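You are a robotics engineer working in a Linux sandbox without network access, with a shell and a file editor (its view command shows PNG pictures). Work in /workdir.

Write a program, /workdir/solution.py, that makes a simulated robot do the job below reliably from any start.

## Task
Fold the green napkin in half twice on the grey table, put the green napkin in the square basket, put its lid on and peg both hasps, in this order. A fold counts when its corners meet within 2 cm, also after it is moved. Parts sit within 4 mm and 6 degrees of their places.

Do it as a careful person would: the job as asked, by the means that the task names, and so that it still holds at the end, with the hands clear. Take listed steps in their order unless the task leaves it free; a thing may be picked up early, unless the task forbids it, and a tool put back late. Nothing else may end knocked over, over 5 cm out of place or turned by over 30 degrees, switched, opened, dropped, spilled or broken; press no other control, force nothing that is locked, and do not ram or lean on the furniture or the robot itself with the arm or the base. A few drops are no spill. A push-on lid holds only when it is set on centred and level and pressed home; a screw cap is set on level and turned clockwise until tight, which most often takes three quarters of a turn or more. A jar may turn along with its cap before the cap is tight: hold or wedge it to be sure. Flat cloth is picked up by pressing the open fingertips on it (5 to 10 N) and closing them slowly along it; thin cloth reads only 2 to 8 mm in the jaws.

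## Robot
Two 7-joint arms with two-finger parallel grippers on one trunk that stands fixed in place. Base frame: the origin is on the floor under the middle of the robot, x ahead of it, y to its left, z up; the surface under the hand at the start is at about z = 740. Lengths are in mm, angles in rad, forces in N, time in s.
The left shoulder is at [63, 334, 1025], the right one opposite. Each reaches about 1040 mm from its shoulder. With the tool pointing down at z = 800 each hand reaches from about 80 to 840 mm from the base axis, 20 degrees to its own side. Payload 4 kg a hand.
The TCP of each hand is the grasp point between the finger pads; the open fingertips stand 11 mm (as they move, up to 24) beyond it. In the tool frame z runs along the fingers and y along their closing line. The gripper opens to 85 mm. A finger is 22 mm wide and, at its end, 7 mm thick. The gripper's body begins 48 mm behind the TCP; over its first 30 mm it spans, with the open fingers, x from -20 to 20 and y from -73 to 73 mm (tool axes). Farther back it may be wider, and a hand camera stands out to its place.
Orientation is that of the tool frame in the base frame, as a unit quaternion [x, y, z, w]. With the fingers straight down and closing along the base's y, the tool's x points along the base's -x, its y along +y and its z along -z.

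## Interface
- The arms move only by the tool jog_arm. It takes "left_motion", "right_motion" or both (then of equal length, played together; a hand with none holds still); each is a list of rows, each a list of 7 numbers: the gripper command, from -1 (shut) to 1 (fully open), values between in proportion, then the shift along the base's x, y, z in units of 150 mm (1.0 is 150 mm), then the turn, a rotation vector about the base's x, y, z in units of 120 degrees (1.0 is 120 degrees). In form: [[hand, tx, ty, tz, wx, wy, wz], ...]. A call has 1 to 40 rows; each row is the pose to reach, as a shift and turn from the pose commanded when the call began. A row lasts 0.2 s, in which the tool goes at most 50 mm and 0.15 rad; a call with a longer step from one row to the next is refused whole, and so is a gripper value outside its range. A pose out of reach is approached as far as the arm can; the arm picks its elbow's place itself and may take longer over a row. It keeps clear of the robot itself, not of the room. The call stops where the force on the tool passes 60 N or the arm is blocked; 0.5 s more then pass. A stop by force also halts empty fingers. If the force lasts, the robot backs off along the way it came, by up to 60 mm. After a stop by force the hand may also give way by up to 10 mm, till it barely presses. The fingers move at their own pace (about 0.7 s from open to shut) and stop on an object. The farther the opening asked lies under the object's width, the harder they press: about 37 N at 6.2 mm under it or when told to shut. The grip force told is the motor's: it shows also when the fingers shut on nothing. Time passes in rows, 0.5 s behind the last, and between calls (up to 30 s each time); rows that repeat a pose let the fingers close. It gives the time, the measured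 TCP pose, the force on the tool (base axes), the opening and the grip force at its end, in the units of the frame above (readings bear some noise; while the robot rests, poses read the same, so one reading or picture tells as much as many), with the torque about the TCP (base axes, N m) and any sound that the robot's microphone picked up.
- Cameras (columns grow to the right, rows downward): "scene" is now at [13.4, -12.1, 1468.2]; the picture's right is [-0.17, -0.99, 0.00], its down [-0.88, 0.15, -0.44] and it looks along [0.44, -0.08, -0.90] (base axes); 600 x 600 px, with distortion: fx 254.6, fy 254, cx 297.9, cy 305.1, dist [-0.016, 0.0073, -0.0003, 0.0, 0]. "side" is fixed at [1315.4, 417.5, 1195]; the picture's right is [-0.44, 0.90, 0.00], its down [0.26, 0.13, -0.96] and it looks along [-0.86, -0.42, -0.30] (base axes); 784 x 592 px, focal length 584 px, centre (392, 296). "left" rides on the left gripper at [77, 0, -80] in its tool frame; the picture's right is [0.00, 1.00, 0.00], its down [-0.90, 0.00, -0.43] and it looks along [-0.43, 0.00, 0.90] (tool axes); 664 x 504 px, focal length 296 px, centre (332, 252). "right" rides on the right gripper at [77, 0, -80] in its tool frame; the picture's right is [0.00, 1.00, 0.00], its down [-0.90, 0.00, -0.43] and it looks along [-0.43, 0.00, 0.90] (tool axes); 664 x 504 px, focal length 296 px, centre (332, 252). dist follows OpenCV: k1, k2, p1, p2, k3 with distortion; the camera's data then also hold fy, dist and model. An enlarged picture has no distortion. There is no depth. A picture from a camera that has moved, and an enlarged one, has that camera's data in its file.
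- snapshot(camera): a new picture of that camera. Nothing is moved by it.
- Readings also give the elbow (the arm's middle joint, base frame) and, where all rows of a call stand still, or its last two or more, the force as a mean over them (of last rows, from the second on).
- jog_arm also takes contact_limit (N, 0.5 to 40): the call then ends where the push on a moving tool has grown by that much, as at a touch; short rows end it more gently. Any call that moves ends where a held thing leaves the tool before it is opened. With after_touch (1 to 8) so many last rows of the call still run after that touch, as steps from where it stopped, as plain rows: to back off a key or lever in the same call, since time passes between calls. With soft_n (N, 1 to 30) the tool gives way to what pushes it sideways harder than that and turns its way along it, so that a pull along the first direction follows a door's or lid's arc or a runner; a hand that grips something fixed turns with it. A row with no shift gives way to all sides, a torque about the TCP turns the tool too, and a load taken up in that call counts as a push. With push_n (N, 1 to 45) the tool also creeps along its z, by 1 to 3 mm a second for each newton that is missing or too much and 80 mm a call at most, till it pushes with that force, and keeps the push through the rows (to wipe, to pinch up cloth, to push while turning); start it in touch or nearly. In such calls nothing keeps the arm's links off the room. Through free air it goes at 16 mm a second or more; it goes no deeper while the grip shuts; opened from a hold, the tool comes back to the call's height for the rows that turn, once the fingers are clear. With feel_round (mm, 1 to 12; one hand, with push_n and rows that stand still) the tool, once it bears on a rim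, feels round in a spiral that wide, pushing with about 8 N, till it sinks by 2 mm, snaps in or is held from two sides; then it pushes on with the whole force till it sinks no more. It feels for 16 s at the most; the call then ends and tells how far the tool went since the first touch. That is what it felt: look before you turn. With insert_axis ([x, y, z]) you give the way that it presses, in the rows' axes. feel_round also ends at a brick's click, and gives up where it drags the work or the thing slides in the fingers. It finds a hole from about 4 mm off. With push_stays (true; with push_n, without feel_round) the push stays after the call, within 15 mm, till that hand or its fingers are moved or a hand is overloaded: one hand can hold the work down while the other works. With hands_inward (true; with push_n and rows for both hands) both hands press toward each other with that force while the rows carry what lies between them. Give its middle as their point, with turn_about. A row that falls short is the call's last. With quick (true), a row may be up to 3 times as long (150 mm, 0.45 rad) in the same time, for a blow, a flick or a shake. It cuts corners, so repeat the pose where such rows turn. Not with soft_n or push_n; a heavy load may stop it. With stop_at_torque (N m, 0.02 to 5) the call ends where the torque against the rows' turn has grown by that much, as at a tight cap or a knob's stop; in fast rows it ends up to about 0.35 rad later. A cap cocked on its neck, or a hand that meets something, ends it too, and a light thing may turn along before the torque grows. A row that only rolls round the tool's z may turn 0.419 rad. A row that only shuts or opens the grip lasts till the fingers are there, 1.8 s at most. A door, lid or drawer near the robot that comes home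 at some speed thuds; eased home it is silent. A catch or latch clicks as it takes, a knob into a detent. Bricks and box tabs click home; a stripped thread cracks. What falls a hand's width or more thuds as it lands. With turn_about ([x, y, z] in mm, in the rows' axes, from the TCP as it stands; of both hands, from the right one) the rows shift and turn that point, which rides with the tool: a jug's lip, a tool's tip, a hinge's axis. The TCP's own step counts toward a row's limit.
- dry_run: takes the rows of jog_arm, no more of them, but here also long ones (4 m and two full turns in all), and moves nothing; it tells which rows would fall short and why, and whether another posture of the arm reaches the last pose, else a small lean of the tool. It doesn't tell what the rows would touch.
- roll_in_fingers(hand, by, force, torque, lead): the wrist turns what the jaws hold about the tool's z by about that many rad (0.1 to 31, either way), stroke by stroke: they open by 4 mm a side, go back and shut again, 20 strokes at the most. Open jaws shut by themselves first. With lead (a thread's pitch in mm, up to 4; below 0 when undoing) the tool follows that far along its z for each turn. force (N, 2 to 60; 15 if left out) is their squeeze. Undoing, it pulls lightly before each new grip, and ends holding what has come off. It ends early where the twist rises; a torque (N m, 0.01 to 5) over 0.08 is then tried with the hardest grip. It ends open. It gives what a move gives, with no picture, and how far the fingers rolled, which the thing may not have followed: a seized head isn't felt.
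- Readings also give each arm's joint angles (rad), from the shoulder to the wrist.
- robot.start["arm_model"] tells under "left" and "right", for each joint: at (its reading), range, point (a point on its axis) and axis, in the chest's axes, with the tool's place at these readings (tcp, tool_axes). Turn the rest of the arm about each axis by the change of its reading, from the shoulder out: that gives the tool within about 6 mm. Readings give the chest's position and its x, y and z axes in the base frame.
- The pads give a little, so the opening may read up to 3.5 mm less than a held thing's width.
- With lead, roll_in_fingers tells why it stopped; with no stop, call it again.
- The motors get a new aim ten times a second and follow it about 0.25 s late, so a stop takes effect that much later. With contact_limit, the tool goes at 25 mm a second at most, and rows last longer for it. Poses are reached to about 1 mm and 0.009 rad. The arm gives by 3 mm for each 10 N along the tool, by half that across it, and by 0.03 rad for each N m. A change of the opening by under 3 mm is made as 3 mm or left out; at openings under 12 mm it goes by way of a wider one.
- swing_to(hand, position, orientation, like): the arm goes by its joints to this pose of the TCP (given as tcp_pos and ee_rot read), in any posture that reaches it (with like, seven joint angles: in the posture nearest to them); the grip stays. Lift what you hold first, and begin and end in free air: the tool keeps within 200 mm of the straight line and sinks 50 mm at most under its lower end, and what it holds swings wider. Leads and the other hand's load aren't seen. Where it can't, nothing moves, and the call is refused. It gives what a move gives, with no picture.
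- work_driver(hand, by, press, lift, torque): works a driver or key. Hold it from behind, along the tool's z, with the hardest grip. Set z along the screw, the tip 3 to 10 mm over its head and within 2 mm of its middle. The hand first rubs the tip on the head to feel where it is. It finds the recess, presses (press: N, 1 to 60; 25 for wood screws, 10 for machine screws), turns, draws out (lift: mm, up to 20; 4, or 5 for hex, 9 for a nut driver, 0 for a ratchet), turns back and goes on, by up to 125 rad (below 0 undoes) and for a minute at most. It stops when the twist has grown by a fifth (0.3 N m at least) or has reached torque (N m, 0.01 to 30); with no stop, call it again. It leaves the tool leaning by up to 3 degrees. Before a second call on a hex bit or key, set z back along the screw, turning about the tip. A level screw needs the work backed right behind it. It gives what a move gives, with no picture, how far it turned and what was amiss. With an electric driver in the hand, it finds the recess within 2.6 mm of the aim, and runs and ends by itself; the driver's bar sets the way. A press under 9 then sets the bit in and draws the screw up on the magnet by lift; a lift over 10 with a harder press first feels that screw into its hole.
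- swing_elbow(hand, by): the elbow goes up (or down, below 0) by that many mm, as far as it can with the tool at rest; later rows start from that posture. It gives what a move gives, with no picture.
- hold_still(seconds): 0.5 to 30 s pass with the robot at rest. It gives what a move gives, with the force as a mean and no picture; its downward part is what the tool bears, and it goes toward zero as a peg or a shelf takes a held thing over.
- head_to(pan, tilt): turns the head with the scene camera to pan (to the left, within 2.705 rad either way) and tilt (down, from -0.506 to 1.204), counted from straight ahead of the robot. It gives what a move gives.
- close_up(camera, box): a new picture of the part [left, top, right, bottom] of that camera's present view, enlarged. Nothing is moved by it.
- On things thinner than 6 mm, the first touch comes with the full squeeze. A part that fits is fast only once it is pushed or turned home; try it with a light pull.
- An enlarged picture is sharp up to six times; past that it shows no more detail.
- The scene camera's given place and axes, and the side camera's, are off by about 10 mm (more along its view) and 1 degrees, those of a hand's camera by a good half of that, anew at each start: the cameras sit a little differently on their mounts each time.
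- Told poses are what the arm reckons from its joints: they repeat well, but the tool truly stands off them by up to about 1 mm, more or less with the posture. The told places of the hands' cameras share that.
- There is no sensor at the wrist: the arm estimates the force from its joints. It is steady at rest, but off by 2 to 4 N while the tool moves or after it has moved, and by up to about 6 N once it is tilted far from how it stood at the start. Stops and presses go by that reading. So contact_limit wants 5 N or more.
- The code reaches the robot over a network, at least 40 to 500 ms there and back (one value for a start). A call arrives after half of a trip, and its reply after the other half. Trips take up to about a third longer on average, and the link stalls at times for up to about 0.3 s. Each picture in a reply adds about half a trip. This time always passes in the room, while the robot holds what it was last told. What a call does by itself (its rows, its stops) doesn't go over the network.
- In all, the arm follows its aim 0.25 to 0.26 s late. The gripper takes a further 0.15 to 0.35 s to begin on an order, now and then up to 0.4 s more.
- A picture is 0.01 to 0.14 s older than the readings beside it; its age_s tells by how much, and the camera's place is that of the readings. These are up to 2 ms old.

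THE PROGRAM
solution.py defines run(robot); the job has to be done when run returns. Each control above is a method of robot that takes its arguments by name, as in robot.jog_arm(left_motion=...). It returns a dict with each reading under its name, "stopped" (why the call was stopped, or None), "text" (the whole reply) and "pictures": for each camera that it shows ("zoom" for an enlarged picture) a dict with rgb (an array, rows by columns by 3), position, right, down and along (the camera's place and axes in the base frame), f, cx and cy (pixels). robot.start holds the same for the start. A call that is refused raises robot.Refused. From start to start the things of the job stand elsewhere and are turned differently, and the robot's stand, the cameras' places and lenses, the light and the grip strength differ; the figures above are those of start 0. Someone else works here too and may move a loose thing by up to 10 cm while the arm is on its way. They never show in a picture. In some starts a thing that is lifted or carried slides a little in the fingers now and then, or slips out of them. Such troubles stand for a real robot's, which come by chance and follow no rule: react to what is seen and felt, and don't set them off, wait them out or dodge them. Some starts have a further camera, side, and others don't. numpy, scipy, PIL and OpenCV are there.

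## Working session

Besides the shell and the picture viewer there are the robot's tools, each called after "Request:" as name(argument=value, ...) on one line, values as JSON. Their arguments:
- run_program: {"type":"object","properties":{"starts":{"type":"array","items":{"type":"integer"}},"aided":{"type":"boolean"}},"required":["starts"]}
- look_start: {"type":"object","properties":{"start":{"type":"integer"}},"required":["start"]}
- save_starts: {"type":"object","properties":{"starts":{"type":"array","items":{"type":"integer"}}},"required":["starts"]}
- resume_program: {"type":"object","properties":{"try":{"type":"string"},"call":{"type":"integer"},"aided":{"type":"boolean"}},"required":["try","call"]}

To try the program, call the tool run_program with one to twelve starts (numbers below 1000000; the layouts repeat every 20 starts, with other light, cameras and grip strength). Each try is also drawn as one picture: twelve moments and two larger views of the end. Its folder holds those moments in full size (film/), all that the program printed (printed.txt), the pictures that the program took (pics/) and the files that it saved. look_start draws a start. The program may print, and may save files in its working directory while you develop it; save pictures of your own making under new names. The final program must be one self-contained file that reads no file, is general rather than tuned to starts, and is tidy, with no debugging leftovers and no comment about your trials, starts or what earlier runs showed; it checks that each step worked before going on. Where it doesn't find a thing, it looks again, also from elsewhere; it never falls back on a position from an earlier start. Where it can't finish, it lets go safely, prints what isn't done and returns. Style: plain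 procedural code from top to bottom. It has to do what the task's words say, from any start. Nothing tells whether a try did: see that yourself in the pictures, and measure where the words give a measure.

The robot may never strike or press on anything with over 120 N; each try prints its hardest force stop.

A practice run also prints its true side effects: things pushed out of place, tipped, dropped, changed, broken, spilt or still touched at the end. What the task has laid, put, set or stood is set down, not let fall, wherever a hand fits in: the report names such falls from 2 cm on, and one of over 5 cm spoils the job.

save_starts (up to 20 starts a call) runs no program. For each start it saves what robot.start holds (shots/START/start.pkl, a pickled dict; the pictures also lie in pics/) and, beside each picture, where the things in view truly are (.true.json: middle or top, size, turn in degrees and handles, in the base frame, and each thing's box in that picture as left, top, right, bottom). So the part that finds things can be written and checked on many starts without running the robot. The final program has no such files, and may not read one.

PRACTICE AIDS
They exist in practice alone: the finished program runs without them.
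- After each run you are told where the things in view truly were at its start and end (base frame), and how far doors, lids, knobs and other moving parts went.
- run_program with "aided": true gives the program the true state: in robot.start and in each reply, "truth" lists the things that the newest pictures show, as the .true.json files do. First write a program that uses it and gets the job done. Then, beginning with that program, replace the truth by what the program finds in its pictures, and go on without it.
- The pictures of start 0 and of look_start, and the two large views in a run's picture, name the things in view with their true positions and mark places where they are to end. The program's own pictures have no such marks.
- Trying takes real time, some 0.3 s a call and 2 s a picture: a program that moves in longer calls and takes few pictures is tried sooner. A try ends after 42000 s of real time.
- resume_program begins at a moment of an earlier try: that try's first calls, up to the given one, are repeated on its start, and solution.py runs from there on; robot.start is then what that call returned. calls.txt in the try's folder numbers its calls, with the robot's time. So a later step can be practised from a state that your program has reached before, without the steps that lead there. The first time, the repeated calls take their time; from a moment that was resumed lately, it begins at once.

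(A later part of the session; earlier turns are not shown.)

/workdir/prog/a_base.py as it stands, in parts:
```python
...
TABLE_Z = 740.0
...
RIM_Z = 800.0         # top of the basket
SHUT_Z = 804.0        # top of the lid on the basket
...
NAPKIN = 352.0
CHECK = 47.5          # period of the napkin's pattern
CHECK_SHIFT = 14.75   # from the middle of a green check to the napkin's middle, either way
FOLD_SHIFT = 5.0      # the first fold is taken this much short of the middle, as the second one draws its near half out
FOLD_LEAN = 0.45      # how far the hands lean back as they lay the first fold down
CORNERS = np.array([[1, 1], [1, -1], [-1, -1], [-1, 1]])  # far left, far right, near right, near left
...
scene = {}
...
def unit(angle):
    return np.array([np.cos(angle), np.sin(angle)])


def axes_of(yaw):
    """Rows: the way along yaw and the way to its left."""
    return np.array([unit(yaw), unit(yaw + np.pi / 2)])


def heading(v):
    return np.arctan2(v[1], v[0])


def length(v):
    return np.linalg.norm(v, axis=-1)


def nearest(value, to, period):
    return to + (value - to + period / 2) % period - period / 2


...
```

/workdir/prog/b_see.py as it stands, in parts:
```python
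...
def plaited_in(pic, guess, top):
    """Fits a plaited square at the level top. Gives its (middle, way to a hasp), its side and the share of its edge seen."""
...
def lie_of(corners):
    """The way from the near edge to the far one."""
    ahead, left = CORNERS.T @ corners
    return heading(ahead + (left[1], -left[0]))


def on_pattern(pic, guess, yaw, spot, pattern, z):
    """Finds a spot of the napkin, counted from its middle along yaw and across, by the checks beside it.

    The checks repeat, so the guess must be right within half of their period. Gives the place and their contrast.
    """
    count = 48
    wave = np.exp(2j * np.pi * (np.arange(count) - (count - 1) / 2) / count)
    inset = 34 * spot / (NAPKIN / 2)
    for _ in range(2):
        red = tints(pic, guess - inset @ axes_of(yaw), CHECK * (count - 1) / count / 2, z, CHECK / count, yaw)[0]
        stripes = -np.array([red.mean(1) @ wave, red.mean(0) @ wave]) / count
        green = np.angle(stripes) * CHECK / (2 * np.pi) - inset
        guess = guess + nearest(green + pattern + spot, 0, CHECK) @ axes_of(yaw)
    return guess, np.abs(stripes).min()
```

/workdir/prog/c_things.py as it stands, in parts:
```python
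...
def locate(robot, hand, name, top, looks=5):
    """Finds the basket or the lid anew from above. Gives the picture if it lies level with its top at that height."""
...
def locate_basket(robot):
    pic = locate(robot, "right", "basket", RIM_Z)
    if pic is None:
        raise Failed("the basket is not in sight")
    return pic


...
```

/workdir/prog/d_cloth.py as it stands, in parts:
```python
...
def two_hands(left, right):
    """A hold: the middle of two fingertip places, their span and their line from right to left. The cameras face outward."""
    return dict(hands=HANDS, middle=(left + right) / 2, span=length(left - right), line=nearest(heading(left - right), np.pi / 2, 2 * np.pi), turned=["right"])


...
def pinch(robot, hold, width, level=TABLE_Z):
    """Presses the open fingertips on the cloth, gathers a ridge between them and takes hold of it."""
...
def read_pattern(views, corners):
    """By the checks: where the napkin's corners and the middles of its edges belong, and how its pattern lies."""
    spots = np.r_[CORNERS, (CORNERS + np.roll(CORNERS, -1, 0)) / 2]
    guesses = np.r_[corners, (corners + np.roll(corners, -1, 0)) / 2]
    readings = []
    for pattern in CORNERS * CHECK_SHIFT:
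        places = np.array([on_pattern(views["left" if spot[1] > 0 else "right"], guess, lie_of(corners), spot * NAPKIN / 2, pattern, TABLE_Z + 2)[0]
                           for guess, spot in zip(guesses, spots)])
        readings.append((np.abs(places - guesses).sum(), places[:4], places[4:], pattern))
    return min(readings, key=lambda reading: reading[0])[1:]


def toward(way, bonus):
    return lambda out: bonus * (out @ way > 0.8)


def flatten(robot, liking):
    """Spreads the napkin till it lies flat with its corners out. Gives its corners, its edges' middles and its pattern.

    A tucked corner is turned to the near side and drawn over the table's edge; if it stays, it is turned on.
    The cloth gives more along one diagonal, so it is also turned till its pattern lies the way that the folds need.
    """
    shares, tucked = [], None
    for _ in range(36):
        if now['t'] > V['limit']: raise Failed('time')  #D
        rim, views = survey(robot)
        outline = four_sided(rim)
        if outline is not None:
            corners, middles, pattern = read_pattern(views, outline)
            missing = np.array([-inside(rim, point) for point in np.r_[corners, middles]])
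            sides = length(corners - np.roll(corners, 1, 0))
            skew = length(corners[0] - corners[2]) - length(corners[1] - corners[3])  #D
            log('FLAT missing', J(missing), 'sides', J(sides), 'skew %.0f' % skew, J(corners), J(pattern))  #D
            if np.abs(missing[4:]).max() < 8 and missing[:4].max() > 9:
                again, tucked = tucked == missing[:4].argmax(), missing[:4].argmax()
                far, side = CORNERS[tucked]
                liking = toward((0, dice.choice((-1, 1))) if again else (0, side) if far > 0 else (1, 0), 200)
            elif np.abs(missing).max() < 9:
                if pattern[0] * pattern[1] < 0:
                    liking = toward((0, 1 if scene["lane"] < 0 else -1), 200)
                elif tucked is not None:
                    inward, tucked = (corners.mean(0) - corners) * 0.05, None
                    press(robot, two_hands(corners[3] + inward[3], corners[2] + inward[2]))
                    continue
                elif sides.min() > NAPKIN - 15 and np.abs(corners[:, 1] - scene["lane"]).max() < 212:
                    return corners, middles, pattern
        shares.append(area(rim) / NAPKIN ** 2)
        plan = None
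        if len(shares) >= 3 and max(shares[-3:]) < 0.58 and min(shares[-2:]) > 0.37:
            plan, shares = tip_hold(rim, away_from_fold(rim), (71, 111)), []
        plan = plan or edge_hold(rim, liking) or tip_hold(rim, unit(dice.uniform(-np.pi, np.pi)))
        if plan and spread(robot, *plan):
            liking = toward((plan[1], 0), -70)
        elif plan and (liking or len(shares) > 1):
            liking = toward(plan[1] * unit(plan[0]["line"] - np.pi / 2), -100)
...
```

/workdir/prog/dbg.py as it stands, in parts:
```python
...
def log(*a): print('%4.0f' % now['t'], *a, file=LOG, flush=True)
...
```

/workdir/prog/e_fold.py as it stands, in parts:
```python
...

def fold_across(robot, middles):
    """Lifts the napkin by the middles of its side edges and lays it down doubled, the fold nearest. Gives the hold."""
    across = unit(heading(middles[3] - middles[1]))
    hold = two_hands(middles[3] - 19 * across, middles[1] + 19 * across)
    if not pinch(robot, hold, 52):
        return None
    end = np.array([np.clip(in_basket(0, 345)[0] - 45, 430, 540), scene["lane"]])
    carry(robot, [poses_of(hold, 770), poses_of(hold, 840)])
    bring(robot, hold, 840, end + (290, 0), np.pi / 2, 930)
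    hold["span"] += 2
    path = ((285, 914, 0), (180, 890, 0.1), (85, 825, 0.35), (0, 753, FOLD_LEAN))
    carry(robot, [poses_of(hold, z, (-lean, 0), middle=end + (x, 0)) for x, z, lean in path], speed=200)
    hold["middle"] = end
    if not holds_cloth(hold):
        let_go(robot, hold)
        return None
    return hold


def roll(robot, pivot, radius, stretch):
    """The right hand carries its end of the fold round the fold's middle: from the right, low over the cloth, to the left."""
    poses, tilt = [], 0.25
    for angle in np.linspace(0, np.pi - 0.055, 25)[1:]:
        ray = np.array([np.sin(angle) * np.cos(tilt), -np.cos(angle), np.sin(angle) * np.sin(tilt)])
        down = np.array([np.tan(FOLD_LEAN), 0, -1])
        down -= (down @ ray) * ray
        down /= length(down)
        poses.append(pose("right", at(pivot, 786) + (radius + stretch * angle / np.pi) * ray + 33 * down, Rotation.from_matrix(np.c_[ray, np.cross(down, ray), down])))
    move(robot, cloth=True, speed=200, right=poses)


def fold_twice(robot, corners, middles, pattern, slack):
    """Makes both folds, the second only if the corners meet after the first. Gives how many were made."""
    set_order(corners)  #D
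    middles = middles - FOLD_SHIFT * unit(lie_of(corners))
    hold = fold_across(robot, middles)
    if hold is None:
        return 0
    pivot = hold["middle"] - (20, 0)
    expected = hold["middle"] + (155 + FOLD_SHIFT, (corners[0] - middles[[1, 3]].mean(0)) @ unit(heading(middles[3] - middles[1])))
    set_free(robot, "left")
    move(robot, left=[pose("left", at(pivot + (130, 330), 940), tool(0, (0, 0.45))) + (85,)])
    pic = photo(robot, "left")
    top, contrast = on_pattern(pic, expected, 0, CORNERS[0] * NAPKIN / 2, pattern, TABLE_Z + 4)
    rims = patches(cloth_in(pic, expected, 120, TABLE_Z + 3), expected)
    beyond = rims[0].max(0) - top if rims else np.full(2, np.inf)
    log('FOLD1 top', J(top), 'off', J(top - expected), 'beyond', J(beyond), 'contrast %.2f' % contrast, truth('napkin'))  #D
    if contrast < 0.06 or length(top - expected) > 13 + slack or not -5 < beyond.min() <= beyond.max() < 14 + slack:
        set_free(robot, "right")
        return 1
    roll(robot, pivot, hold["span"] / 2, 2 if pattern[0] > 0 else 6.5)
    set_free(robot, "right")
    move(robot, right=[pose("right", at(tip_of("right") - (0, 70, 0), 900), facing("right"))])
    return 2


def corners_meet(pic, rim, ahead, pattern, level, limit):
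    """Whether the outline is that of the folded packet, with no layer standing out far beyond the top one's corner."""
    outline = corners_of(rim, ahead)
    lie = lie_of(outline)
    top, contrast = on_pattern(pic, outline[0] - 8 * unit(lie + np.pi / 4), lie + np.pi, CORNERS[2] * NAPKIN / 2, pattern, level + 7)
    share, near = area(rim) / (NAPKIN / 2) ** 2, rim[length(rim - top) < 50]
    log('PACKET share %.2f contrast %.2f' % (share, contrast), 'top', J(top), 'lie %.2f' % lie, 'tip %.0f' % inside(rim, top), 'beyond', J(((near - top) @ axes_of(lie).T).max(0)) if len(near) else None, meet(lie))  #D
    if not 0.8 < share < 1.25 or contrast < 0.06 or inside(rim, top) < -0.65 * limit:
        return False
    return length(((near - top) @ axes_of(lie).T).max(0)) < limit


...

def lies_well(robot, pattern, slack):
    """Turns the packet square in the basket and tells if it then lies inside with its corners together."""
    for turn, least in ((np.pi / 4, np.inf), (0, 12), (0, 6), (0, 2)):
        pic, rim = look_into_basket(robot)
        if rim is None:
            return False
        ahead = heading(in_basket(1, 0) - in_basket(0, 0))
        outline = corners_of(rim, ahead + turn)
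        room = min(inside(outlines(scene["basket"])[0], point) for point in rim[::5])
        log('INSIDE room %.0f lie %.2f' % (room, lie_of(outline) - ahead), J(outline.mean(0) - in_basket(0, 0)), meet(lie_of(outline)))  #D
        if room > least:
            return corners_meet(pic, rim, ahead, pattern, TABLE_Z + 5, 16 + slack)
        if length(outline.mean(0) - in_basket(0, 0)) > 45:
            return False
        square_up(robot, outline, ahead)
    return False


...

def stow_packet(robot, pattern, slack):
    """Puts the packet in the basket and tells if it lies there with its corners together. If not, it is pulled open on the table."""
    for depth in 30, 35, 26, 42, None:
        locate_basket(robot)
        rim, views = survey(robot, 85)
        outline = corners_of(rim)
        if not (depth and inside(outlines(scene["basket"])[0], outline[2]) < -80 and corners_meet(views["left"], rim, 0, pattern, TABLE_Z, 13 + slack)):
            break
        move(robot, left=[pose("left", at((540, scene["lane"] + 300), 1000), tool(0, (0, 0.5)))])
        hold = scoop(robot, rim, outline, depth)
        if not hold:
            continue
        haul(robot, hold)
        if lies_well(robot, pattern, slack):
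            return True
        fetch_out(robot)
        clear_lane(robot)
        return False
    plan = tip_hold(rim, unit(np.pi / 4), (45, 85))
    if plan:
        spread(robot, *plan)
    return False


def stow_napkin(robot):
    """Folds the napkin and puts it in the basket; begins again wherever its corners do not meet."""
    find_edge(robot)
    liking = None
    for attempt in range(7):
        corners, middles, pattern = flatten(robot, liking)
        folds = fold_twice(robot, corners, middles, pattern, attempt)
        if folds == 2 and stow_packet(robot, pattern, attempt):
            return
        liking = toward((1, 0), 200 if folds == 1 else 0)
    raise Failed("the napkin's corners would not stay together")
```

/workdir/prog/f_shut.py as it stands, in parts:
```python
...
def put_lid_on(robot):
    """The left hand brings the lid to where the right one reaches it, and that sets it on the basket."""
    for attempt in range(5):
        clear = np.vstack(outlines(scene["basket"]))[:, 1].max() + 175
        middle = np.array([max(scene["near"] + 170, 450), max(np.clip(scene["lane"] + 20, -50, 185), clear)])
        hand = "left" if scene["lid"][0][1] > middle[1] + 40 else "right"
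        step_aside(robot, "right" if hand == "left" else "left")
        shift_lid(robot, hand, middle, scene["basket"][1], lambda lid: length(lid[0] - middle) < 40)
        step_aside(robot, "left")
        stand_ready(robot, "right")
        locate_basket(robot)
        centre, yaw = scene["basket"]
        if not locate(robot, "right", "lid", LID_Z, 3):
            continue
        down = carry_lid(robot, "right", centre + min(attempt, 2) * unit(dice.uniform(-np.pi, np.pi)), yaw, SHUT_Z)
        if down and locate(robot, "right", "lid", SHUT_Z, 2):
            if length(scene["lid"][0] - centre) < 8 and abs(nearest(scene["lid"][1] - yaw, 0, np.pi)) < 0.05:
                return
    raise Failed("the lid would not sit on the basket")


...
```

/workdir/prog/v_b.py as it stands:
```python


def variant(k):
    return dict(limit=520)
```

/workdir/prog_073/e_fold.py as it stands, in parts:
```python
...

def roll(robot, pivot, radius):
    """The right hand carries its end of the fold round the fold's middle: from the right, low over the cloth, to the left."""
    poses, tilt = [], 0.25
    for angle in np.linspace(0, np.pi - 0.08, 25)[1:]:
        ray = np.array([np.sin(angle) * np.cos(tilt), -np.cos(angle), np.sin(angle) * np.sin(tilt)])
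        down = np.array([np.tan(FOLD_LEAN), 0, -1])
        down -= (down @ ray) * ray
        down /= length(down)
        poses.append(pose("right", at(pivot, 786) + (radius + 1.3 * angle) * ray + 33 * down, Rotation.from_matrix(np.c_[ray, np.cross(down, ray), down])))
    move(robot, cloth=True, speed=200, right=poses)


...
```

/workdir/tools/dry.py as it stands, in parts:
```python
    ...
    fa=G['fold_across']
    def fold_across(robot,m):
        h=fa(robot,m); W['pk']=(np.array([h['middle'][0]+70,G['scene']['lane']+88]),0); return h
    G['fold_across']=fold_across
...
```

```bash
cd /workdir; cat > /tmp/tk.py <<'EOF'
import re,glob,numpy as np,sys
for run in sys.argv[1:]:
  for d in sorted(glob.glob(f'/workdir/runs/{run}_*')):
    try: L=open(d+'/log.txt').read().split('\n')
    except: continue
    out=[]; T=None
    for i,l in enumerate(L):
        m=re.search(r' T (\[\[.*?\]\])',l)
        if ' SHAPE ' in l and m:
            T=np.array(eval(m[1]),float); a=float(re.search(r'area ([\d.]+)',l)[1])
            if a>0.85:
                c=T[:,:2].mean(0); pos=''.join('LR'[int(p[1]<c[1])].lower() if p[0]<c[0] else 'LR'[int(p[1]<c[1])] for p in T)
                P=T[:,:2]; 
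                # tuck: shortness of both sides at a corner
                s=[352-np.linalg.norm(P[k]-P[(k+1)%4]) for k in range(4)]; dg=[498-np.linalg.norm(P[k]-P[(k+2)%4]) for k in range(4)]
                tk=[k for k in range(4) if s[k]+s[k-1]>20 and s[k]+s[k-1]>=max(s[(k+1)%4]+s[k],s[k-1]+s[k-2])]
                out.append(pos+''.join('!%d%s(%d)'%(k,pos[k],s[k]+s[k-1]) for k in tk))
            else: out.append('.')
        if ' PRESS' in l and T is not None:
            H=[np.array(eval(x)) for x in re.findall(r' [lr] (\[.*?\])',l)]
            out.append('P'+''.join(str(np.linalg.norm(T[:,:2]-h[:2],axis=1).argmin()) for h in H))
        if 'FOLD1' in l and m:
            F=np.array(eval(m[1]),float); dd=sorted(np.sort(np.linalg.norm(F[:,None]-F,axis=2),1)[:,1])
            out.append('F%d'%dd[-1])
    if any('!' in o for o in out): print(d.split('/')[-1].replace('_start',':'),' '.join(out))
EOF
python /tmp/tk.py 053 065 070 071 072 073 080 081; grep -h PRESS runs/053_start0/log.txt | head -3
```

```text
053:0 . . rRLl!3l(79) RLlr!3r(52) RLlr P23 RLlr rRLl F5 P2 P2
053:10 . lrRL!3L(104) LlrR!3R(92) lrRL!3L(67) LlrR!0L(54) RLlr!3r(71) RLlr!1L(34) RLlr P23 RLlr F8 P1 P1 P1 P0
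053:12 . . LlrR!3R(39) lrRL!0l(50) lrRL!2R(74) lrRL!1r(41) lrRL!2R(67) lrRL!1r(67)
053:15 . . lLRr!2R(102) lLRr LRrl F7 . . LRrl!1R(28) LRrl!3l(25)
053:17 . . . lrRL!2R(68) lrRL!3L(35) rRLl!3l(42) rRLl P30 rRLl F4 P2 P2 P2 P2
053:4 . . rRLl!2L(88) lrRL!3L(32) rRLl!3l(50) rRLl P30 rRLl F8 P3 P3 P2 P2
053:49 . . rRLl!3l(57) rRLl!3l(59) rRLl P30 rRLl F5 P2 P1 P3 P3
053:64 . . rRLl!3l(34) rRLl P30 rRLl F5 P2 P2
053:8 . . rRLl!3l(50) rRLl F4 P2 P2 P3 P3
053:9 . . rRLl!3l(78) rRLl rRLl!3l(51) lrRL!3L(23) rRLl P30 rRLl F3 P3 P3 P1 P1
065:0 . . rRLl!3l(31) rRLl!2L(41) lrRL!3L(39) rRLl P30 rRLl F9 . . . rlLR!2L(38) lLRr!3r(112) lLRr!3r(57) rlLR!3R(58)
065:10 . . . rRLl F4 . . . lrRL!2R(57) LlrR!2r(50) LlrR!3R(70) LlrR!3R(43) RLlr!3r(24) RLlr P23 RLlr F9
065:11 . . . lrRL!3L(94) rRLl!3l(75) rRLl!3l(40) lrRL!3L(42) rRLl!3l(47) rRLl!3l(40) lrRL!3L(37) rRLl!3l(35) rRLl!2L(38) lrRL!3L(39) rRLl!2L(42) rRLl P30 rRLl F7
065:12 . . . lrRL!3L(52) rRLl!3l(60) rRLl!1R(92) rRLl!1R(37) lrRL!1r(94) rRLl!1R(32) lrRL!0l(57) lrRL P01 lrRL . lrRL!3L(75)
065:15 . . rRLl F8 . . lrRL!3L(26) lrRL!2R(59) lrRL P01 lrRL F5
065:17 . . lrRL!3L(22) LlrR!3R(43) RLlr!3r(104) RLlr P23 RLlr F5 . RLlr!2l(63) RLlr!1L(29) LlrR P12 LlrR F7
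065:24 . . rRLl!3l(37) rRLl F4 . . . . . lLRr!2R(36) rlLR!2L(39)
065:4 . . rRLl!3l(69) rRLl F6
065:64 . . rRLl!3l(67) rRLl F8 . . lrRL!2R(74) lrRL F8 . . .
065:8 . lrRL!2R(33) lrRL F4 . lrRL!1r(78) lrRL F4 . lrRL LlrR F6
065:9 . . rRLl!3l(36) rRLl!2L(36) rRLl!3l(32) rRLl P30 rRLl F6 . rRLl!3l(32) rRLl P30 rRLl . lrRL F6
070:1 . . lrRL LlrR!3R(40) RLlr!2l(28) RLlr P23 RLlr F9
070:10 . lrRL!1r(85) rRLl!0r(100) rRLl!3l(40) rRLl rRLl P30 rRLl F8
070:11 . . . lrRL!2R(71) LlrR!3R(85) lrRL!3L(139) LlrR!3R(109) lrRL!3L(62) rRLl P30 rRLl F11
070:12 . . rRLl!3l(81) rRLl!2L(66) rRLl!2L(36) . . rRLl!2L(106)
070:15 . . rRLl!3l(36) lrRL!3L(47) rRLl!3l(30) rRLl P30 rRLl F8
070:17 . . LlrR!0L(52) RLlr!3r(73) RLlr rRLl F3
070:24 . lrRL!0l(79) LlrR!3R(63) . LlrR F6
070:4 . . rRLl!0r(53) rRLl F5
070:8 . lrRL!3L(54) lrRL LlrR F7
070:9 . . rRLl!3l(31) rRLl!3l(38) rRLl P30 rRLl F5
071:0 . lrRL!3L(58) lrRL!3L(34) lrRL LlrR!3R(45) RLlr!3r(108) RLlr LlrR!3R(33)
071:1 . . lrRL!2R(24) LlrR F7
071:10 . . rRLl!2L(95) lrRL LlrR F4
071:15 . . . LlrR!3R(26) RLlr P23 RLlr F10
071:17 . lrRL!2R(60) lrRL!3L(45) rRLl P30 rRLl F3
071:20 . . rRLl!0r(123) rRLl!3l(38) lrRL!3L(27) rRLl rRLl!2L(42)
071:24 . . rRLl!3l(30) rRLl!2L(36) lrRL!3L(32) rRLl P30 rRLl F5
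071:4 . . rRLl!2L(71) lrRL!3L(32) rRLl!3l(36) rRLl P30 rRLl F8
071:49 . . rRLl!3l(44) rRLl lrRL P01 lrRL LlrR!3R(33) RLlr!3r(65)
071:64 . . rRLl!3l(26) rRLl P30 rRLl F4
071:8 . . lrRL!2R(73) rRLl F4
072:102 . . . lrRL!3L(67) rRLl!3l(58) rRLl P30 rRLl F8
072:103 . lrRL!2R(136) lrRL!3L(26) lrRL!3L(33) lrRL lrRL P01 lrRL F6 . . .
072:105 . . LlrR!2r(54) LlrR P12 LlrR F5
072:106 . . . LlrR!3R(34) RLlr P23 RLlr F5 . . . LlrR F29 .
072:107 . . rRLl!3l(36) rRLl P30 rRLl F9 . . . . rlLR!3R(24) lLRr!0l(36)
072:111 . . . LlrR!3R(69) LlrR!3R(38) lrRL F7 . lrRL!1r(36) lrRL!3L(27) rRLl P30
072:112 . . LlrR!2r(83) lrRL!3L(50) rRLl!3l(52) rRLl!0r(144) rRLl!3l(69) rRLl!0r(135) rRLl!3l(41) rRLl!0r(141) rRLl!0r(54) rRLl!0r(116) rRLl!3l(43)
072:113 . . lrRL!3L(46) rRLl!3l(67) rRLl!3l(38) rRLl P30 rRLl F5
072:114 . . . lrRL!3L(29) rRLl!3l(116) lrRL!3L(53) rRLl!3l(45) rRLl P30 rRLl F4
072:118 . . rRLl!3l(139) rRLl!3l(24) rRLl rRLl rRLl rRLl rRLl rRLl rRLl . . .
072:119 . . rRLl!3l(75) rRLl P30 rRLl F5
073:100 . . rRLl!3l(62) rRLl P30 rRLl F5
073:103 . lrRL!2R(102) rRLl!3l(44) rRLl!2L(39) rRLl P30 rRLl F4
073:106 . . lrRL!3L(66) rRLl!3l(79) rRLl P30 rRLl F8
073:107 . lrRL!2R(119) rRLl!3l(29) rRLl!2L(61) rRLl P30 rRLl F3
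073:109 . lrRL!2R(78) lrRL rRLl P30 rRLl F3
073:111 . . LlrR!3R(44) LlrR!3R(56) lrRL!3L(39) rRLl!3l(36) rRLl P30 rRLl F8
073:113 . lrRL!3L(90) LlrR!3R(42) RLlr!3r(29) RLlr rRLl P30 rRLl F3
073:117 . . lrRL LlrR!3R(21) F9
073:118 . lrRL!3L(79) rRLl!3l(78) rRLl rRLl P30 rRLl F8
073:132 . . LlrR!3R(64) lrRL!3L(41) rRLl!3l(61) rRLl P30 rRLl F12
073:136 . . LlrR!2r(92) lrRL!3L(62) rRLl P30 rRLl F9
080:107 . lrRL!2R(153) lrRL!3L(55) LlrR!3R(88) lrRL!3L(35) rRLl!3l(37) lrRL!3L(36) LlrR!3R(36) RLlr rRLl P30 rRLl F3
080:113 . . lrRL!0l(121) LlrR!3R(41) RLlr!3r(33) RLlr rRLl!3l(26) rRLl P30 rRLl F5 .
080:122 . . LlrR!2r(27) LlrR F5
080:123 . . lrRL!3L(63) rRLl!3l(51) lrRL!3L(53) LlrR!3R(43) RLlr!2l(33) RLlr rRLl P30 rRLl F1
080:124 . . rRLl!3l(30) rRLl P30 rRLl F7
080:128 . . rRLl!3l(31) rRLl F7
080:129 . . rRLl!3l(41) rRLl P30 rRLl F5
080:136 . . . lrRL!2R(44) rRLl!3l(30) rRLl P30 rRLl F10
081:139 . . . rRLl!3l(35) rRLl P30 rRLl F4
081:142 . . LlrR!3R(72) RLlr!3r(103) RLlr rRLl P30 rRLl F4
081:145 . . LlrR!3R(69) RLlr!3r(64) RLlr LlrR!3R(37) RLlr!3r(34) RLlr LlrR P12 LlrR F16
081:170 . . LlrR!3R(181) lrRL!3L(53) rRLl!3l(101) rRLl P30 rRLl F8
081:177 . . LlrR F44 . LlrR F41 . LlrR F40 . . . rRLl!3l(20) F7
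 194 PRESS wall=1585 l [360.0,181.5,765.2] F[-2,-2,9] w0.0 g27 q7 -1.9 | r [368.6,-151.2,765.1] F[-1,-2,10] w0.0 g29 q7 -1.8
 281 PRESS wall=2442 r [531.9,35.9,767.1] F[-2,-1,9] w38.4 g1 q7 0.5
 285 PRESS wall=2485 r [617.2,36.7,766.4] F[-2,-1,9] w38.4 g1 q7 0.7
```

```bash
cd /workdir; for s in 145 156 157; do echo == $s; sed -n '/DONE folding/,/DONE putting/p' runs/081_start$s/log.txt | grep -E "touch|felt|KNOB|LOCATE|left the tool|knob" | sed 's/wall=[0-9]* //; s/cam \[[^]]*\]//' | cut -c1-120; done
```

```text
== 145
 415 LOCATE lid 752.0 [545.9,303.2] 0.6 side 238.4 seen 1.00 T [545,304,759] 0/0
 416 KNOB [0.2,0.9]
 425 knob l [546.4,304.3,781.0] F[-1,1,-1] w0.0 g21 q7 0.1
 428 LOCATE lid 752.0 [567.5,352.4] 1.3 side 238.2 seen 1.00 T [567,353,759] 1/0
 429 LOCATE lid 752.0 [567.9,352.8] 1.3 side 238.3 seen 1.00 T [567,353,759] 1/0
 431 KNOB [0.6,0.2]
 439 knob l [567.5,352.8,781.3] F[0,1,2] w25.5 g26 q7 0.2
 444 touch -0.1 l [512.3,-7.9,781.2] F[-2,1,4] w25.5 g26 q7 -0.3
 448 LOCATE lid 752.0 [512.3,-8.8] -5.5 side 238.6 seen 1.00 T [511,-9,759] -6/0
 453 LOCATE basket 800.0 [609.3,-374.6] -5.0 side 238.8 seen 1.00 T [610,-374,770] -5/0
 456 LOCATE lid 752.0 [510.2,-9.6] -5.4 side 239.0 seen 1.00 T [511,-9,759] -6/0
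 458 KNOB [0.3,0.2]
 466 knob r [510.0,-9.6,781.3] F[0,0,1] w26.1 g26 q7 -0.8
 471 touch 8.3 r [610.1,-374.2,841.6] F[0,0,1] w25.5 g26 q7 -0.0
 490 felt 3.6 r [606.7,-368.9,836.9] F[-1,0,2] w25.2 g26 q7 -0.1
 509 felt 2.8 r [608.3,-367.8,836.1] F[0,0,0] w25.2 g26 q7 -0.1
 514 touch -4.9 r [510.4,-9.4,776.4] F[0,0,1] w25.2 g26 q7 -0.7
 520 LOCATE lid 752.0 [510.3,-10.4] 3.6 side 239.0 seen 1.00 T [511,-9,759] 3/0
 525 LOCATE basket 800.0 [614.5,-381.9] -4.0 side 238.7 seen 1.00 T [615,-382,770] -4/0
 528 LOCATE lid 752.0 [509.8,-10.3] 3.7 side 238.4 seen 1.00 T [511,-9,759] 3/0
 530 KNOB [0.9,-0.2]
 539 knob r [509.4,-10.5,781.1] F[0,0,1] w25.5 g26 q7 -0.6
 543 touch 10.4 r [615.3,-382.7,843.7] F[-1,0,1] w25.5 g26 q7 -0.0
 562 felt 6.6 r [615.1,-391.1,839.9] F[0,0,1] w25.2 g25 q7 -0.0
 581 felt 2.5 r [609.0,-387.2,835.8] F[0,-1,2] w25.2 g26 q7 -0.0
 586 touch -1.0 r [509.4,-9.5,780.1] F[1,-1,1] w25.2 g26 q7 -0.6
 591 LOCATE lid 752.0 [511.1,-9.8] 8.8 side 238.9 seen 1.00 T [512,-9,759] 9/0
 595 LOCATE basket 800.0 [606.8,-378.4] -2.8 side 238.6 seen 1.00 T [608,-378,770] -3/0
 599 LOCATE lid 752.0 [511.5,-9.9] 9.0 side 238.7 seen 1.00 T [512,-9,759] 9/0
 600 KNOB [-0.3,0.0]
 609 knob r [511.9,-9.8,781.4] F[0,1,1] w25.5 g26 q7 -0.5
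 614 touch -0.2 r [605.7,-376.6,833.1] F[0,0,2] w25.5 g26 q7 -0.0
 619 LOCATE lid 804.0 [605.5,-377.7] -3.3 side 238.0 seen 1.00 T [606,-377,811] -4/0
== 156
 275 LOCATE lid 752.0 [428.8,466.2] 0.4 side 238.0 seen 1.00 T [428,467,759] 0/0
 277 KNOB [0.1,0.1]
 288 knob l [428.5,466.5,781.9] F[0,-2,2] w25.8 g20 q7 0.3
 292 touch 0.5 l [450.1,154.2,781.8] F[0,0,2] w25.8 g21 q7 -0.4
 297 LOCATE lid 752.0 [450.2,153.9] -1.5 side 237.7 seen 1.00 T [449,154,759] -2/0
 302 LOCATE basket 800.0 [526.6,-206.9] -2.1 side 238.8 seen 1.00 T [528,-206,770] -2/0
 305 LOCATE lid 752.0 [449.1,152.9] -1.5 side 238.7 seen 1.00 T [449,154,759] -2/0
 307 KNOB [0.1,0.6]
 316 knob r [449.2,152.3,782.0] F[0,2,3] w25.5 g20 q7 -0.5
 318 stopped stopped in row 5 (right hand): the held thing left the tool; the commanded pose is now the measured one
 324 LOCATE lid 752.0 [454.8,130.6] 1.5 side 238.1 seen 0.99 T [456,132,759] 1/0
 326 LOCATE lid 752.0 [455.5,130.5] 1.4 side 238.5 seen 1.00 T [456,132,759] 1/0
 331 LOCATE basket 800.0 [526.5,-206.7] -2.1 side 238.9 seen 1.00 T [528,-206,770] -2/0
 335 LOCATE lid 752.0 [455.5,130.4] 1.5 side 238.2 seen 1.00 T [456,132,759] 1/0
 338 KNOB [0.1,0.6]
 348 knob r [455.1,129.7,782.3] F[-2,0,4] w25.5 g21 q7 -0.5
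 353 touch 0.8 r [527.2,-205.0,834.1] F[0,1,1] w25.5 g20 q7 -0.0
 357 LOCATE lid 804.0 [527.2,-206.1] -1.9 side 238.3 seen 0.97 T [528,-204,811] -2/0
== 157
 298 LOCATE lid 752.0 [419.5,431.0] 0.0 side 239.1 seen 1.00 T [420,430,759] 0/0
 300 KNOB [0.6,0.1]
 311 knob l [419.4,430.9,782.0] F[0,1,1] w25.6 g24 q7 0.3
 317 touch 0.5 l [450.4,117.2,781.8] F[0,1,1] w25.6 g24 q7 -0.4
 321 LOCATE lid 752.0 [450.4,118.2] -6.0 side 239.3 seen 1.00 T [451,117,759] -6/0
 327 LOCATE basket 800.0 [476.2,-252.1] -6.3 side 239.5 seen 1.00 T [477,-253,770] -6/0
 331 LOCATE lid 752.0 [450.1,118.0] -6.0 side 239.9 seen 1.00 T [451,117,759] -6/0
 334 KNOB [0.2,-0.3]
 344 knob r [450.4,118.5,781.8] F[-1,0,1] w25.6 g24 q7 -0.5
 350 touch 4.1 r [475.9,-252.3,837.4] F[-2,-1,1] w25.6 g24 q7 0.1
 370 felt -3.9 r [478.5,-250.0,829.4] F[-1,-1,-2] w25.2 g24 q7 0.1
 374 LOCATE lid 804.0 [476.7,-250.9] -5.3 side 239.7 seen 1.00 T [478,-251,811] -5/0
```

```bash
cd /workdir; for s in 139 150 177; do echo == $s; sed -n '/DONE putting/,$p' runs/081_start$s/log.txt | grep -E "touch|felt|PEG |EMPTY|overhole|PLAN|left the tool| peg " | sed 's/wall=[0-9]* //; s/cam \[[^]]*\]//' | cut -c1-130; done
```

```text
== 139
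 389 EMPTY [[429.4,-429.9],[696.8,-467.1]] T [319,-372,760] 2/0 [364,-504,760] 4/0
 395 PEG [318.5,-372.9] shank [0,0]  T [319,-372,760] 2/0 [364,-504,760] 4/0
 395 PLAN [319,-373,772] [429,-430,813] cost 1.5 -2.5 -2.0
 404 peg r [320.3,-373.0,786.6] F[0,0,2] w0.0 g35 q7 -0.1
 416 EMPTY [[429.7,-429.8],[697.2,-467.1]] T [360,-452,750] -22/79 [364,-504,760] 4/0
 425 PEG [363.6,-504.5] shank [0,0]  T [360,-452,750] -22/79 [364,-504,760] 4/0
 425 PLAN [364,-504,772] [430,-430,813] cost 0.0 -2.0 -2.0
 434 peg r [362.8,-503.6,787.2] F[-1,0,2] w22.4 g44 q7 0.2
 436 ## overhole p54 85.1/22.4 T [360,-452,750] -22/79 [430,-429,834] -5/0
 439 touch -3.2 r [429.0,-429.2,829.0] F[0,-1,2] w22.4 g44 q7 -0.2
 446 EMPTY [[697.0,-467.2]] T [360,-452,750] -22/79 [430,-430,801] -5/0
 452 PEG [356.3,-444.0] shank [13,-24]  T [360,-452,750] -22/79 [430,-430,801] -5/0
 452 PLAN [362,-455,752] [444,-159,752] cost 13.1 -1.6 -2.5
 462 peg r [365.0,-453.1,769.0] F[0,-2,0] w40.6 g44 q7 0.3
 465 ## overhole p59 85.1/40.6 T [444,-159,783] -27/81 [430,-430,801] -5/0
 468 touch -3.6 r [447.8,-157.3,769.0] F[0,-1,1] w40.6 g44 q7 -0.5
 477 EMPTY [[697.3,-467.0]] T [445,-160,750] -22/79 [430,-430,801] -5/0
 485 PEG [440.9,-152.0] shank [11,-25]  T [445,-160,750] -22/79 [430,-430,801] -5/0
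 485 PLAN [441,-151,752] [697,-467,813] cost 0.0 -0.9 -0.9
 496 peg r [437.1,-141.9,766.0] F[-3,-2,1] w22.4 g44 q7 -2.6
 502 ## overhole p64 85.1/22.4 T [697,-466,838] -33/0 [430,-430,801] -5/0
 505 touch 10.7 r [701.3,-455.4,840.5] F[-2,0,2] w22.4 g44 q7 1.0
 514 felt 1.2 r [699.7,-457.8,831.0] F[-3,-1,1] w22.4 g44 q7 1.0
 525 EMPTY [] T [694,-469,801] -33/0 [428,-429,801] -5/0
== 150
 353 EMPTY [[433.1,-358.2],[697.4,-303.0]] T [340,-286,760] -11/0 [325,-434,760] -11/0
 359 PEG [341.1,-286.4] shank [0,0]  T [340,-286,760] -11/0 [325,-434,760] -11/0
 359 PLAN [341,-286,772] [433,-358,813] cost 0.0 -2.5 -1.9
 367 peg r [340.8,-286.0,787.6] F[0,0,0] w0.0 g28 q7 -0.1
 377 EMPTY [[433.2,-358.1],[697.5,-302.9]] T [403,-318,750] -25/79 [325,-434,760] -11/0
 383 PEG [395.1,-314.1] shank [24,-13]  T [403,-318,750] -25/79 [325,-434,760] -11/0
 383 PLAN [397,-315,752] [445,-41,752] cost 12.6 -0.4 -1.1
 393 peg r [397.1,-315.8,769.4] F[-1,0,-1] w22.7 g36 q7 -0.8
 396 ## overhole p49 85.3/22.7 T [448,-43,782] -39/80 [325,-434,760] -11/0
 399 touch -4.0 r [444.6,-42.1,768.9] F[-1,-1,0] w22.7 g37 q7 -1.7
 411 EMPTY [[433.5,-358.0],[697.8,-302.9]] T [448,-45,750] -40/79 [325,-434,760] -11/0
 419 PEG [441.2,-39.6] shank [20,-19]  T [448,-45,750] -40/79 [325,-434,760] -11/0
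 419 PLAN [442,-39,752] [433,-358,813] cost 0.0 -1.1 -2.3
 430 peg r [434.8,-31.0,766.2] F[-3,0,-1] w22.4 g37 q7 -2.6
 434 ## overhole p55 85.3/22.4 T [433,-358,836] 12/1 [325,-434,760] -11/0
 438 touch 2.3 r [445.7,-357.3,831.3] F[1,1,2] w22.4 g36 q7 -0.4
 458 felt 2.1 r [445.1,-358.1,831.1] F[2,0,-1] w22.4 g37 q7 -0.4
 465 EMPTY [[697.5,-299.2]] T [434,-357,801] 9/0 [325,-434,760] -11/0
 472 PEG [325.5,-435.3] shank [0,0]  T [434,-357,801] 9/0 [325,-434,760] -11/0
 472 PLAN [326,-435,772] [698,-299,813] cost 0.0 -2.4 -2.0
 480 peg r [325.4,-435.4,787.1] F[0,1,-2] w22.7 g37 q7 -0.5
 484 ## overhole p60 85.3/22.7 T [434,-357,801] 9/0 [697,-300,834] 7/1
 487 touch -2.7 r [697.2,-299.4,829.1] F[-1,-1,0] w22.7 g37 q7 -0.3
 491 EMPTY [] T [434,-357,801] 9/0 [697,-299,801] 8/0
== 177
 648 EMPTY [[342.5,-233.9],[610.7,-265.5]] T [222,-201,760] -10/0 [221,-326,760] -13/0
 654 PEG [222.4,-201.0] shank [0,0]  T [222,-201,760] -10/0 [221,-326,760] -13/0
 654 PLAN [223,-201,772] [343,-234,813] cost 3.0 -2.4 -2.1
 661 peg r [226.1,-197.8,786.5] F[0,0,0] w0.0 g27 q7 -0.1
 673 EMPTY [[342.5,-234.2],[610.6,-265.7]] T [312,-156,750] 20/79 [221,-326,760] -13/0
 680 PEG [304.3,-160.6] shank [25,12]  T [312,-156,750] 20/79 [221,-326,760] -13/0
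 680 PLAN [304,-160,752] [440,40,752] cost 10.0 -0.5 -0.9
 688 peg r [307.2,-159.3,768.5] F[1,0,-1] w22.4 g36 q7 -0.1
 692 ## overhole p69 85.2/22.4 T [446,34,783] -52/79 [221,-326,760] -13/0
 695 touch -4.2 r [441.4,37.7,768.5] F[0,0,0] w22.4 g36 q7 -1.3
 707 EMPTY [[342.4,-234.2],[610.5,-265.8]] T [445,33,750] -53/79 [221,-326,760] -13/0
 714 PEG [439.0,38.9] shank [19,-20]  T [445,33,750] -53/79 [221,-326,760] -13/0
 714 PLAN [439,40,752] [342,-234,813] cost 0.0 -0.9 -2.3
 724 peg r [432.4,47.1,765.6] F[0,0,0] w22.4 g36 q7 -2.0
 729 ## overhole p75 85.2/22.4 T [341,-234,837] -16/1 [221,-326,760] -13/0
 731 touch 11.1 r [353.5,-231.1,840.2] F[1,-1,-1] w22.4 g36 q7 0.1
 737 felt 2.2 r [353.7,-231.5,831.3] F[0,-1,-1] w22.4 g35 q7 0.1
 744 EMPTY [[610.6,-265.6]] T [342,-235,801] -16/0 [221,-326,760] -13/0
 754 PEG [219.6,-326.2] shank [0,0]  T [342,-235,801] -16/0 [221,-326,760] -13/0
 754 PLAN [221,-326,772] [611,-266,813] cost 4.5 -2.0 -2.2
 761 peg r [226.5,-328.6,785.5] F[-1,0,-1] w22.4 g36 q7 0.4
 765 ## overhole p82 85.2/22.4 T [342,-235,801] -16/0 [611,-265,834] 21/0
 767 touch 11.8 r [616.3,-264.9,842.1] F[-1,0,-2] w22.4 g36 q7 0.2
 788 felt 1.0 r [617.5,-267.5,831.3] F[0,1,0] w22.4 g36 q7 0.2
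 793 EMPTY [] T [344,-234,801] -19/0 [613,-268,801] 22/0
```

```bash
cd /workdir; cat > /tmp/ls.py <<'EOF'
import re,glob,numpy as np,sys
D=[];TO=[]
for d in sorted(glob.glob('/workdir/runs/0[4-8]*')):
    try: L=open(d+'/log.txt').read().split('\n')
    except: continue
    b=None; seq=[]
    for l in L:
        m=re.search(r'LOCATE (\w+) ([\d.]+) (\[.*?\]) (-?[\d.]+) side ([\d.]+) seen ([\d.]+)(.*)',l)
        if m:
            if m[1]=='basket': b=(float(m[5]),np.array(eval(m[3])),float(m[4])); first=True
            elif m[2]=='804.0' and b and first:
                first=False
                D.append((round(float(m[5])-b[0],1),d.split('/')[-1],round(float(np.linalg.norm(np.array(eval(m[3]))-b[1])),1),round((float(m[4])-b[2]+90)%180-90,1),m[6],m[7].strip()[:30],seq[-3:]))
        m=re.search(r' (touch|felt) (-?[\d.]+) .* r \[[\d.-]+,[\d.-]+,([\d.]+)',l)
        if m and float(m[3])>825 and not any('DONE putting' in x for x in L[:L.index(l)]): seq.append(m[1][0]+m[2])
    if seq and any('DONE putting' in x for x in L): TO.append((d.split('/')[-1],seq))
a=np.array([x[0] for x in D]); print(len(a),a.mean(),a.std()); D.sort()
for x in D[:4]+D[-8:]: print(x)
print(len(TO),[t for t in TO if len(t[1])>1])
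EOF
python /tmp/ls.py
```

```text
66 -0.8515151515151514 0.9152317845591909
(-2.9, '075_start112', 0.2, 0.0, '1.00', 'T [530,414,759] 82/0', [])
(-2.8, '075_start100', 0.3, 0.0, '1.00', 'T [472,316,759] 69/0', [])
(-2.8, '075_start102', 0.2, 0.0, '0.99', 'T [437,256,759] -28/0', [])
(-2.8, '075_start136', 0.7, 0.1, '1.00', 'T [434,456,759] -33/0', [])
(-0.1, '073_start111', 0.9, 0.5, '1.00', 'T [528,-253,811] 21/0', ['t0.6'])
(-0.1, '080_start136', 1.6, 0.3, '1.00', 'T [530,-207,811] -2/0', ['t1.1'])
(0.0, '046_start29', 1.7, -0.1, '1.00', 'T [576,-287,811] 3/0', ['t0.8'])
(0.1, '073_start136', 1.3, 0.4, '1.00', 'T [528,-206,811] -2/0', ['t0.4'])
(0.2, '081_start157', 1.3, 1.0, '1.00', 'T [478,-251,811] -5/0', ['t4.1', 'f-3.9'])
(0.4, '073_start109', 8.2, 1.3, '1.00', 'T [574,-299,811] 4/0', ['t5.3', 'f-3.4'])
(0.5, '065_start10', 4.6, 0.8, '1.00', 'T [564,-331,811] 12/0', ['t2.3', 'f-2.2'])
(0.5, '073_start132', 2.4, 0.1, '1.00', 'T [615,-213,811] -12/0', ['f5.5', 'f3.7', 't0.5'])
53 [('065_start10', ['t2.3', 'f-2.2']), ('065_start49', ['t8.6', 'f-1.5']), ('073_start103', ['t8.9', 'f4.6', 'f3.4', 't0.5']), ('073_start109', ['t5.3', 'f-3.4', 't0.3']), ('073_start117', ['t8.9', 'f-1.1']), ('073_start132', ['t9.1', 'f5.5', 'f3.7', 't0.5']), ('080_start123', ['t10.5', 'f3.9', 'f3.5', 't0.4']), ('080_start128', ['t8.8', 'f-0.6']), ('081_start145', ['t8.3', 'f3.6', 'f2.8', 't10.4', 'f6.6', 'f2.5', 't-0.2']), ('081_start157', ['t4.1', 'f-3.9'])]
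```

```bash
cd /workdir; cp -r prog prog_081; python - <<'EOF'
def edit(p,pairs):
    s=open(p).read()
    for a,b in pairs:
        assert s.count(a)==1,(p,a,s.count(a))
        s=s.replace(a,b)
    open(p,'w').write(s)
edit('prog/a_base.py',[
("FOLD_SHIFT = 5.0      # the first fold is taken this much short of the middle, as the second one draws its near half out\n",""),
])
edit('prog/c_things.py',[
("def on_pattern(pic, guess, yaw, spot, pattern, z):","def on_pattern(pic, guess, yaw, spot, z, pattern=(1, 1)):"),
("nearest(green + pattern + spot, 0, CHECK)","nearest(green + CHECK_SHIFT * np.array(pattern) + spot, 0, CHECK)"),
('''    The checks repeat, so the guess must be right within half of their period. Gives the place and their contrast.
''','''    The checks repeat, so the guess must be right within half of their period. pattern tells which way round
    the napkin lies, by the signs of CHECK_SHIFT. Gives the place and the checks' contrast.
'''),
])
edit('prog/d_cloth.py',[
("for pattern in CORNERS * CHECK_SHIFT:","for pattern in CORNERS:"),
("spot * NAPKIN / 2, pattern, TABLE_Z + 2)[0]","spot * NAPKIN / 2, TABLE_Z + 2, pattern)[0]"),
('''    """Spreads the napkin till it lies flat with its corners out. Gives its corners, its edges' middles and its pattern.

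    A tucked corner is turned to the near side and drawn over the table's edge; if it stays, it is turned on.
    The cloth gives more along one diagonal, so it is also turned till its pattern lies the way that the folds need.
''','''    """Spreads the napkin till it lies flat with its corners out. Gives its corners and the middles of its edges.

    A tucked corner is turned to the near side and drawn over the table's edge; if it stays, it is turned on.
    The cloth does not give alike in all directions, so it is also turned till it lies the way round that the folds need.
'''),
('''                if pattern[0] * pattern[1] < 0:
                    liking = toward((0, 1 if scene["lane"] < 0 else -1), 200)
''','''                if pattern.min() < 0:
                    liking = toward((0, pattern[0]), 200)
'''),
("sides.min() > NAPKIN - 15","sides.min() > NAPKIN - 12"),
("return corners, middles, pattern\n","return corners, middles\n"),
])
edit('prog/e_fold.py',[
('''def fold_across(robot, middles):
    """Lifts the napkin by the middles of its side edges and lays it down doubled, the fold nearest. Gives the hold."""
    across = unit(heading(middles[3] - middles[1]))
    hold = two_hands(middles[3] - 19 * across, middles[1] + 19 * across)
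    if not pinch(robot, hold, 52):
''','''def fold_across(robot, middles, attempt):
    """Lifts the napkin by the middles of its side edges and lays it down doubled, the fold nearest. Gives the hold.

    Each attempt pinches a little differently, lest the ridge rise at the crease of the one before.
    """
    across, back = axes_of(heading(middles[3] - middles[1]))
    middles = middles + (4 - 3 * (attempt % 3)) * back
    hold = two_hands(middles[3] - 19 * across, middles[1] + 19 * across)
    if not pinch(robot, hold, 52 - 7 * (attempt % 3)):
'''),
("def roll(robot, pivot, radius, stretch):","def roll(robot, pivot, radius):"),
("np.pi - 0.055, 25","np.pi - 0.07, 25"),
("(radius + stretch * angle / np.pi) * ray","(radius + 1.1 * angle) * ray"),
("def fold_twice(robot, corners, middles, pattern, slack):","def fold_twice(robot, corners, middles, attempt):"),
("    middles = middles - FOLD_SHIFT * unit(lie_of(corners))\n    hold = fold_across(robot, middles)","    hold = fold_across(robot, middles, attempt)"),
("(155 + FOLD_SHIFT, ","(158, "),
("CORNERS[0] * NAPKIN / 2, pattern, TABLE_Z + 4)","CORNERS[0] * NAPKIN / 2, TABLE_Z + 4)"),
("> 13 + slack or not -5 < beyond.min() <= beyond.max() < 14 + slack:","> 12 + attempt or not -5 < beyond.min() <= beyond.max() < 12 + attempt:"),
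(', 2 if pattern[0] > 0 else 6.5)',')'),
("def corners_meet(pic, rim, ahead, pattern, level, limit):","def corners_meet(pic, rim, ahead, level, limit):"),
("CORNERS[2] * NAPKIN / 2, pattern, level + 7)","CORNERS[2] * NAPKIN / 2, level + 7)"),
("def lies_well(robot, pattern, slack):","def lies_well(robot, slack):"),
("corners_meet(pic, rim, ahead, pattern, TABLE_Z + 5, 16 + slack)","corners_meet(pic, rim, ahead, TABLE_Z + 5, 16 + slack)"),
("def stow_packet(robot, pattern, slack):","def stow_packet(robot, slack):"),
('rim, 0, pattern, TABLE_Z, 13 + slack)','rim, 0, TABLE_Z, 13 + slack)'),
("if lies_well(robot, pattern, slack):","if lies_well(robot, slack):"),
('''        corners, middles, pattern = flatten(robot, liking)
        folds = fold_twice(robot, corners, middles, pattern, attempt)
        if folds == 2 and stow_packet(robot, pattern, attempt):''','''        folds = fold_twice(robot, *flatten(robot, liking), attempt)
        if folds == 2 and stow_packet(robot, attempt):'''),
])
edit('prog/f_shut.py',[
('''    """The left hand brings the lid to where the right one reaches it, and that sets it on the basket."""
    for attempt in range(5):''','''    """The left hand brings the lid to where the right one reaches it, and that sets it on the basket.

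    A lid that rides on the rim looks larger from above than the basket did.
    """
    for attempt in range(8):'''),
('''        locate_basket(robot)
        centre, yaw = scene["basket"]
''','''        pic = locate_basket(robot)
        (centre, yaw), side, _ = plaited_in(pic, scene["basket"][0], RIM_Z)
'''),
('''        if down and locate(robot, "right", "lid", SHUT_Z, 2):
            if length(scene["lid"][0] - centre) < 8 and abs(nearest(scene["lid"][1] - yaw, 0, np.pi)) < 0.05:
''','''        pic = down and locate(robot, "right", "lid", SHUT_Z, 2)
        if pic and plaited_in(pic, scene["lid"][0], SHUT_Z)[1] < side + 1.6:
            if length(scene["lid"][0] - centre) < 12 and abs(nearest(scene["lid"][1] - yaw, 0, np.pi)) < 0.05:
'''),
])
EOF
python - <<'EOF'
import re,glob,numpy as np
O=[];B=[]
for d in sorted(glob.glob('/workdir/runs/0[78]*')):
    try: L=open(d+'/log.txt').read().split('\n')
    except: continue
    for l in L:
        if ' FLAT ' in l: p=l.split()[-1]
        m=re.search(r'FOLD1 top \S+ off (\S+) beyond (\S+)',l)
        if m and p=='[15,15]': O.append(eval(m[1])+eval(m[2]))
O=np.array(O); print(len(O),O.mean(0),O.std(0),np.sort(np.hypot(O[:,0],O[:,1]))[-5:],np.sort(O[:,2:].max(1))[-5:],np.sort(O[:,2:].min(1))[:4])
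EOF
sed -i 's/def fold_across(robot,m):/def fold_across(robot,m,k):/; s/h=fa(robot,m);/h=fa(robot,m,k);/' tools/dry.py; tools/build.sh v_b.py; python tools/dry.py 0 1 5 12 19 2>&1 | tail -8
```

```text
31 [-2.38709677  1.4516129   2.32258065  2.51612903] [2.05845886 2.04527322 0.73559705 1.7014409 ] [ 5.83095189  5.83095189  6.          7.21110255 10.63014581] [4 5 5 5 9] [1 1 1 1]
    middles = middles - FOLD_SHIFT * unit(lie_of(corners))
                        ^^^^^^^^^^
NameError: name 'FOLD_SHIFT' is not defined
0 t=259 done 0 lane 23 []
1 t=257 done 0 lane 74 []
5 t=256 done 0 lane -28 []
12 t=260 done 0 lane 149 []
19 t=257 done 0 lane -98 []Traceback (most recent call last):
  File "<stdin>", line 10, in <module>
  File "<stdin>", line 4, in edit
AssertionError: ('prog/c_things.py', 'def on_pattern(pic, guess, yaw, spot, pattern, z):', 0)
```

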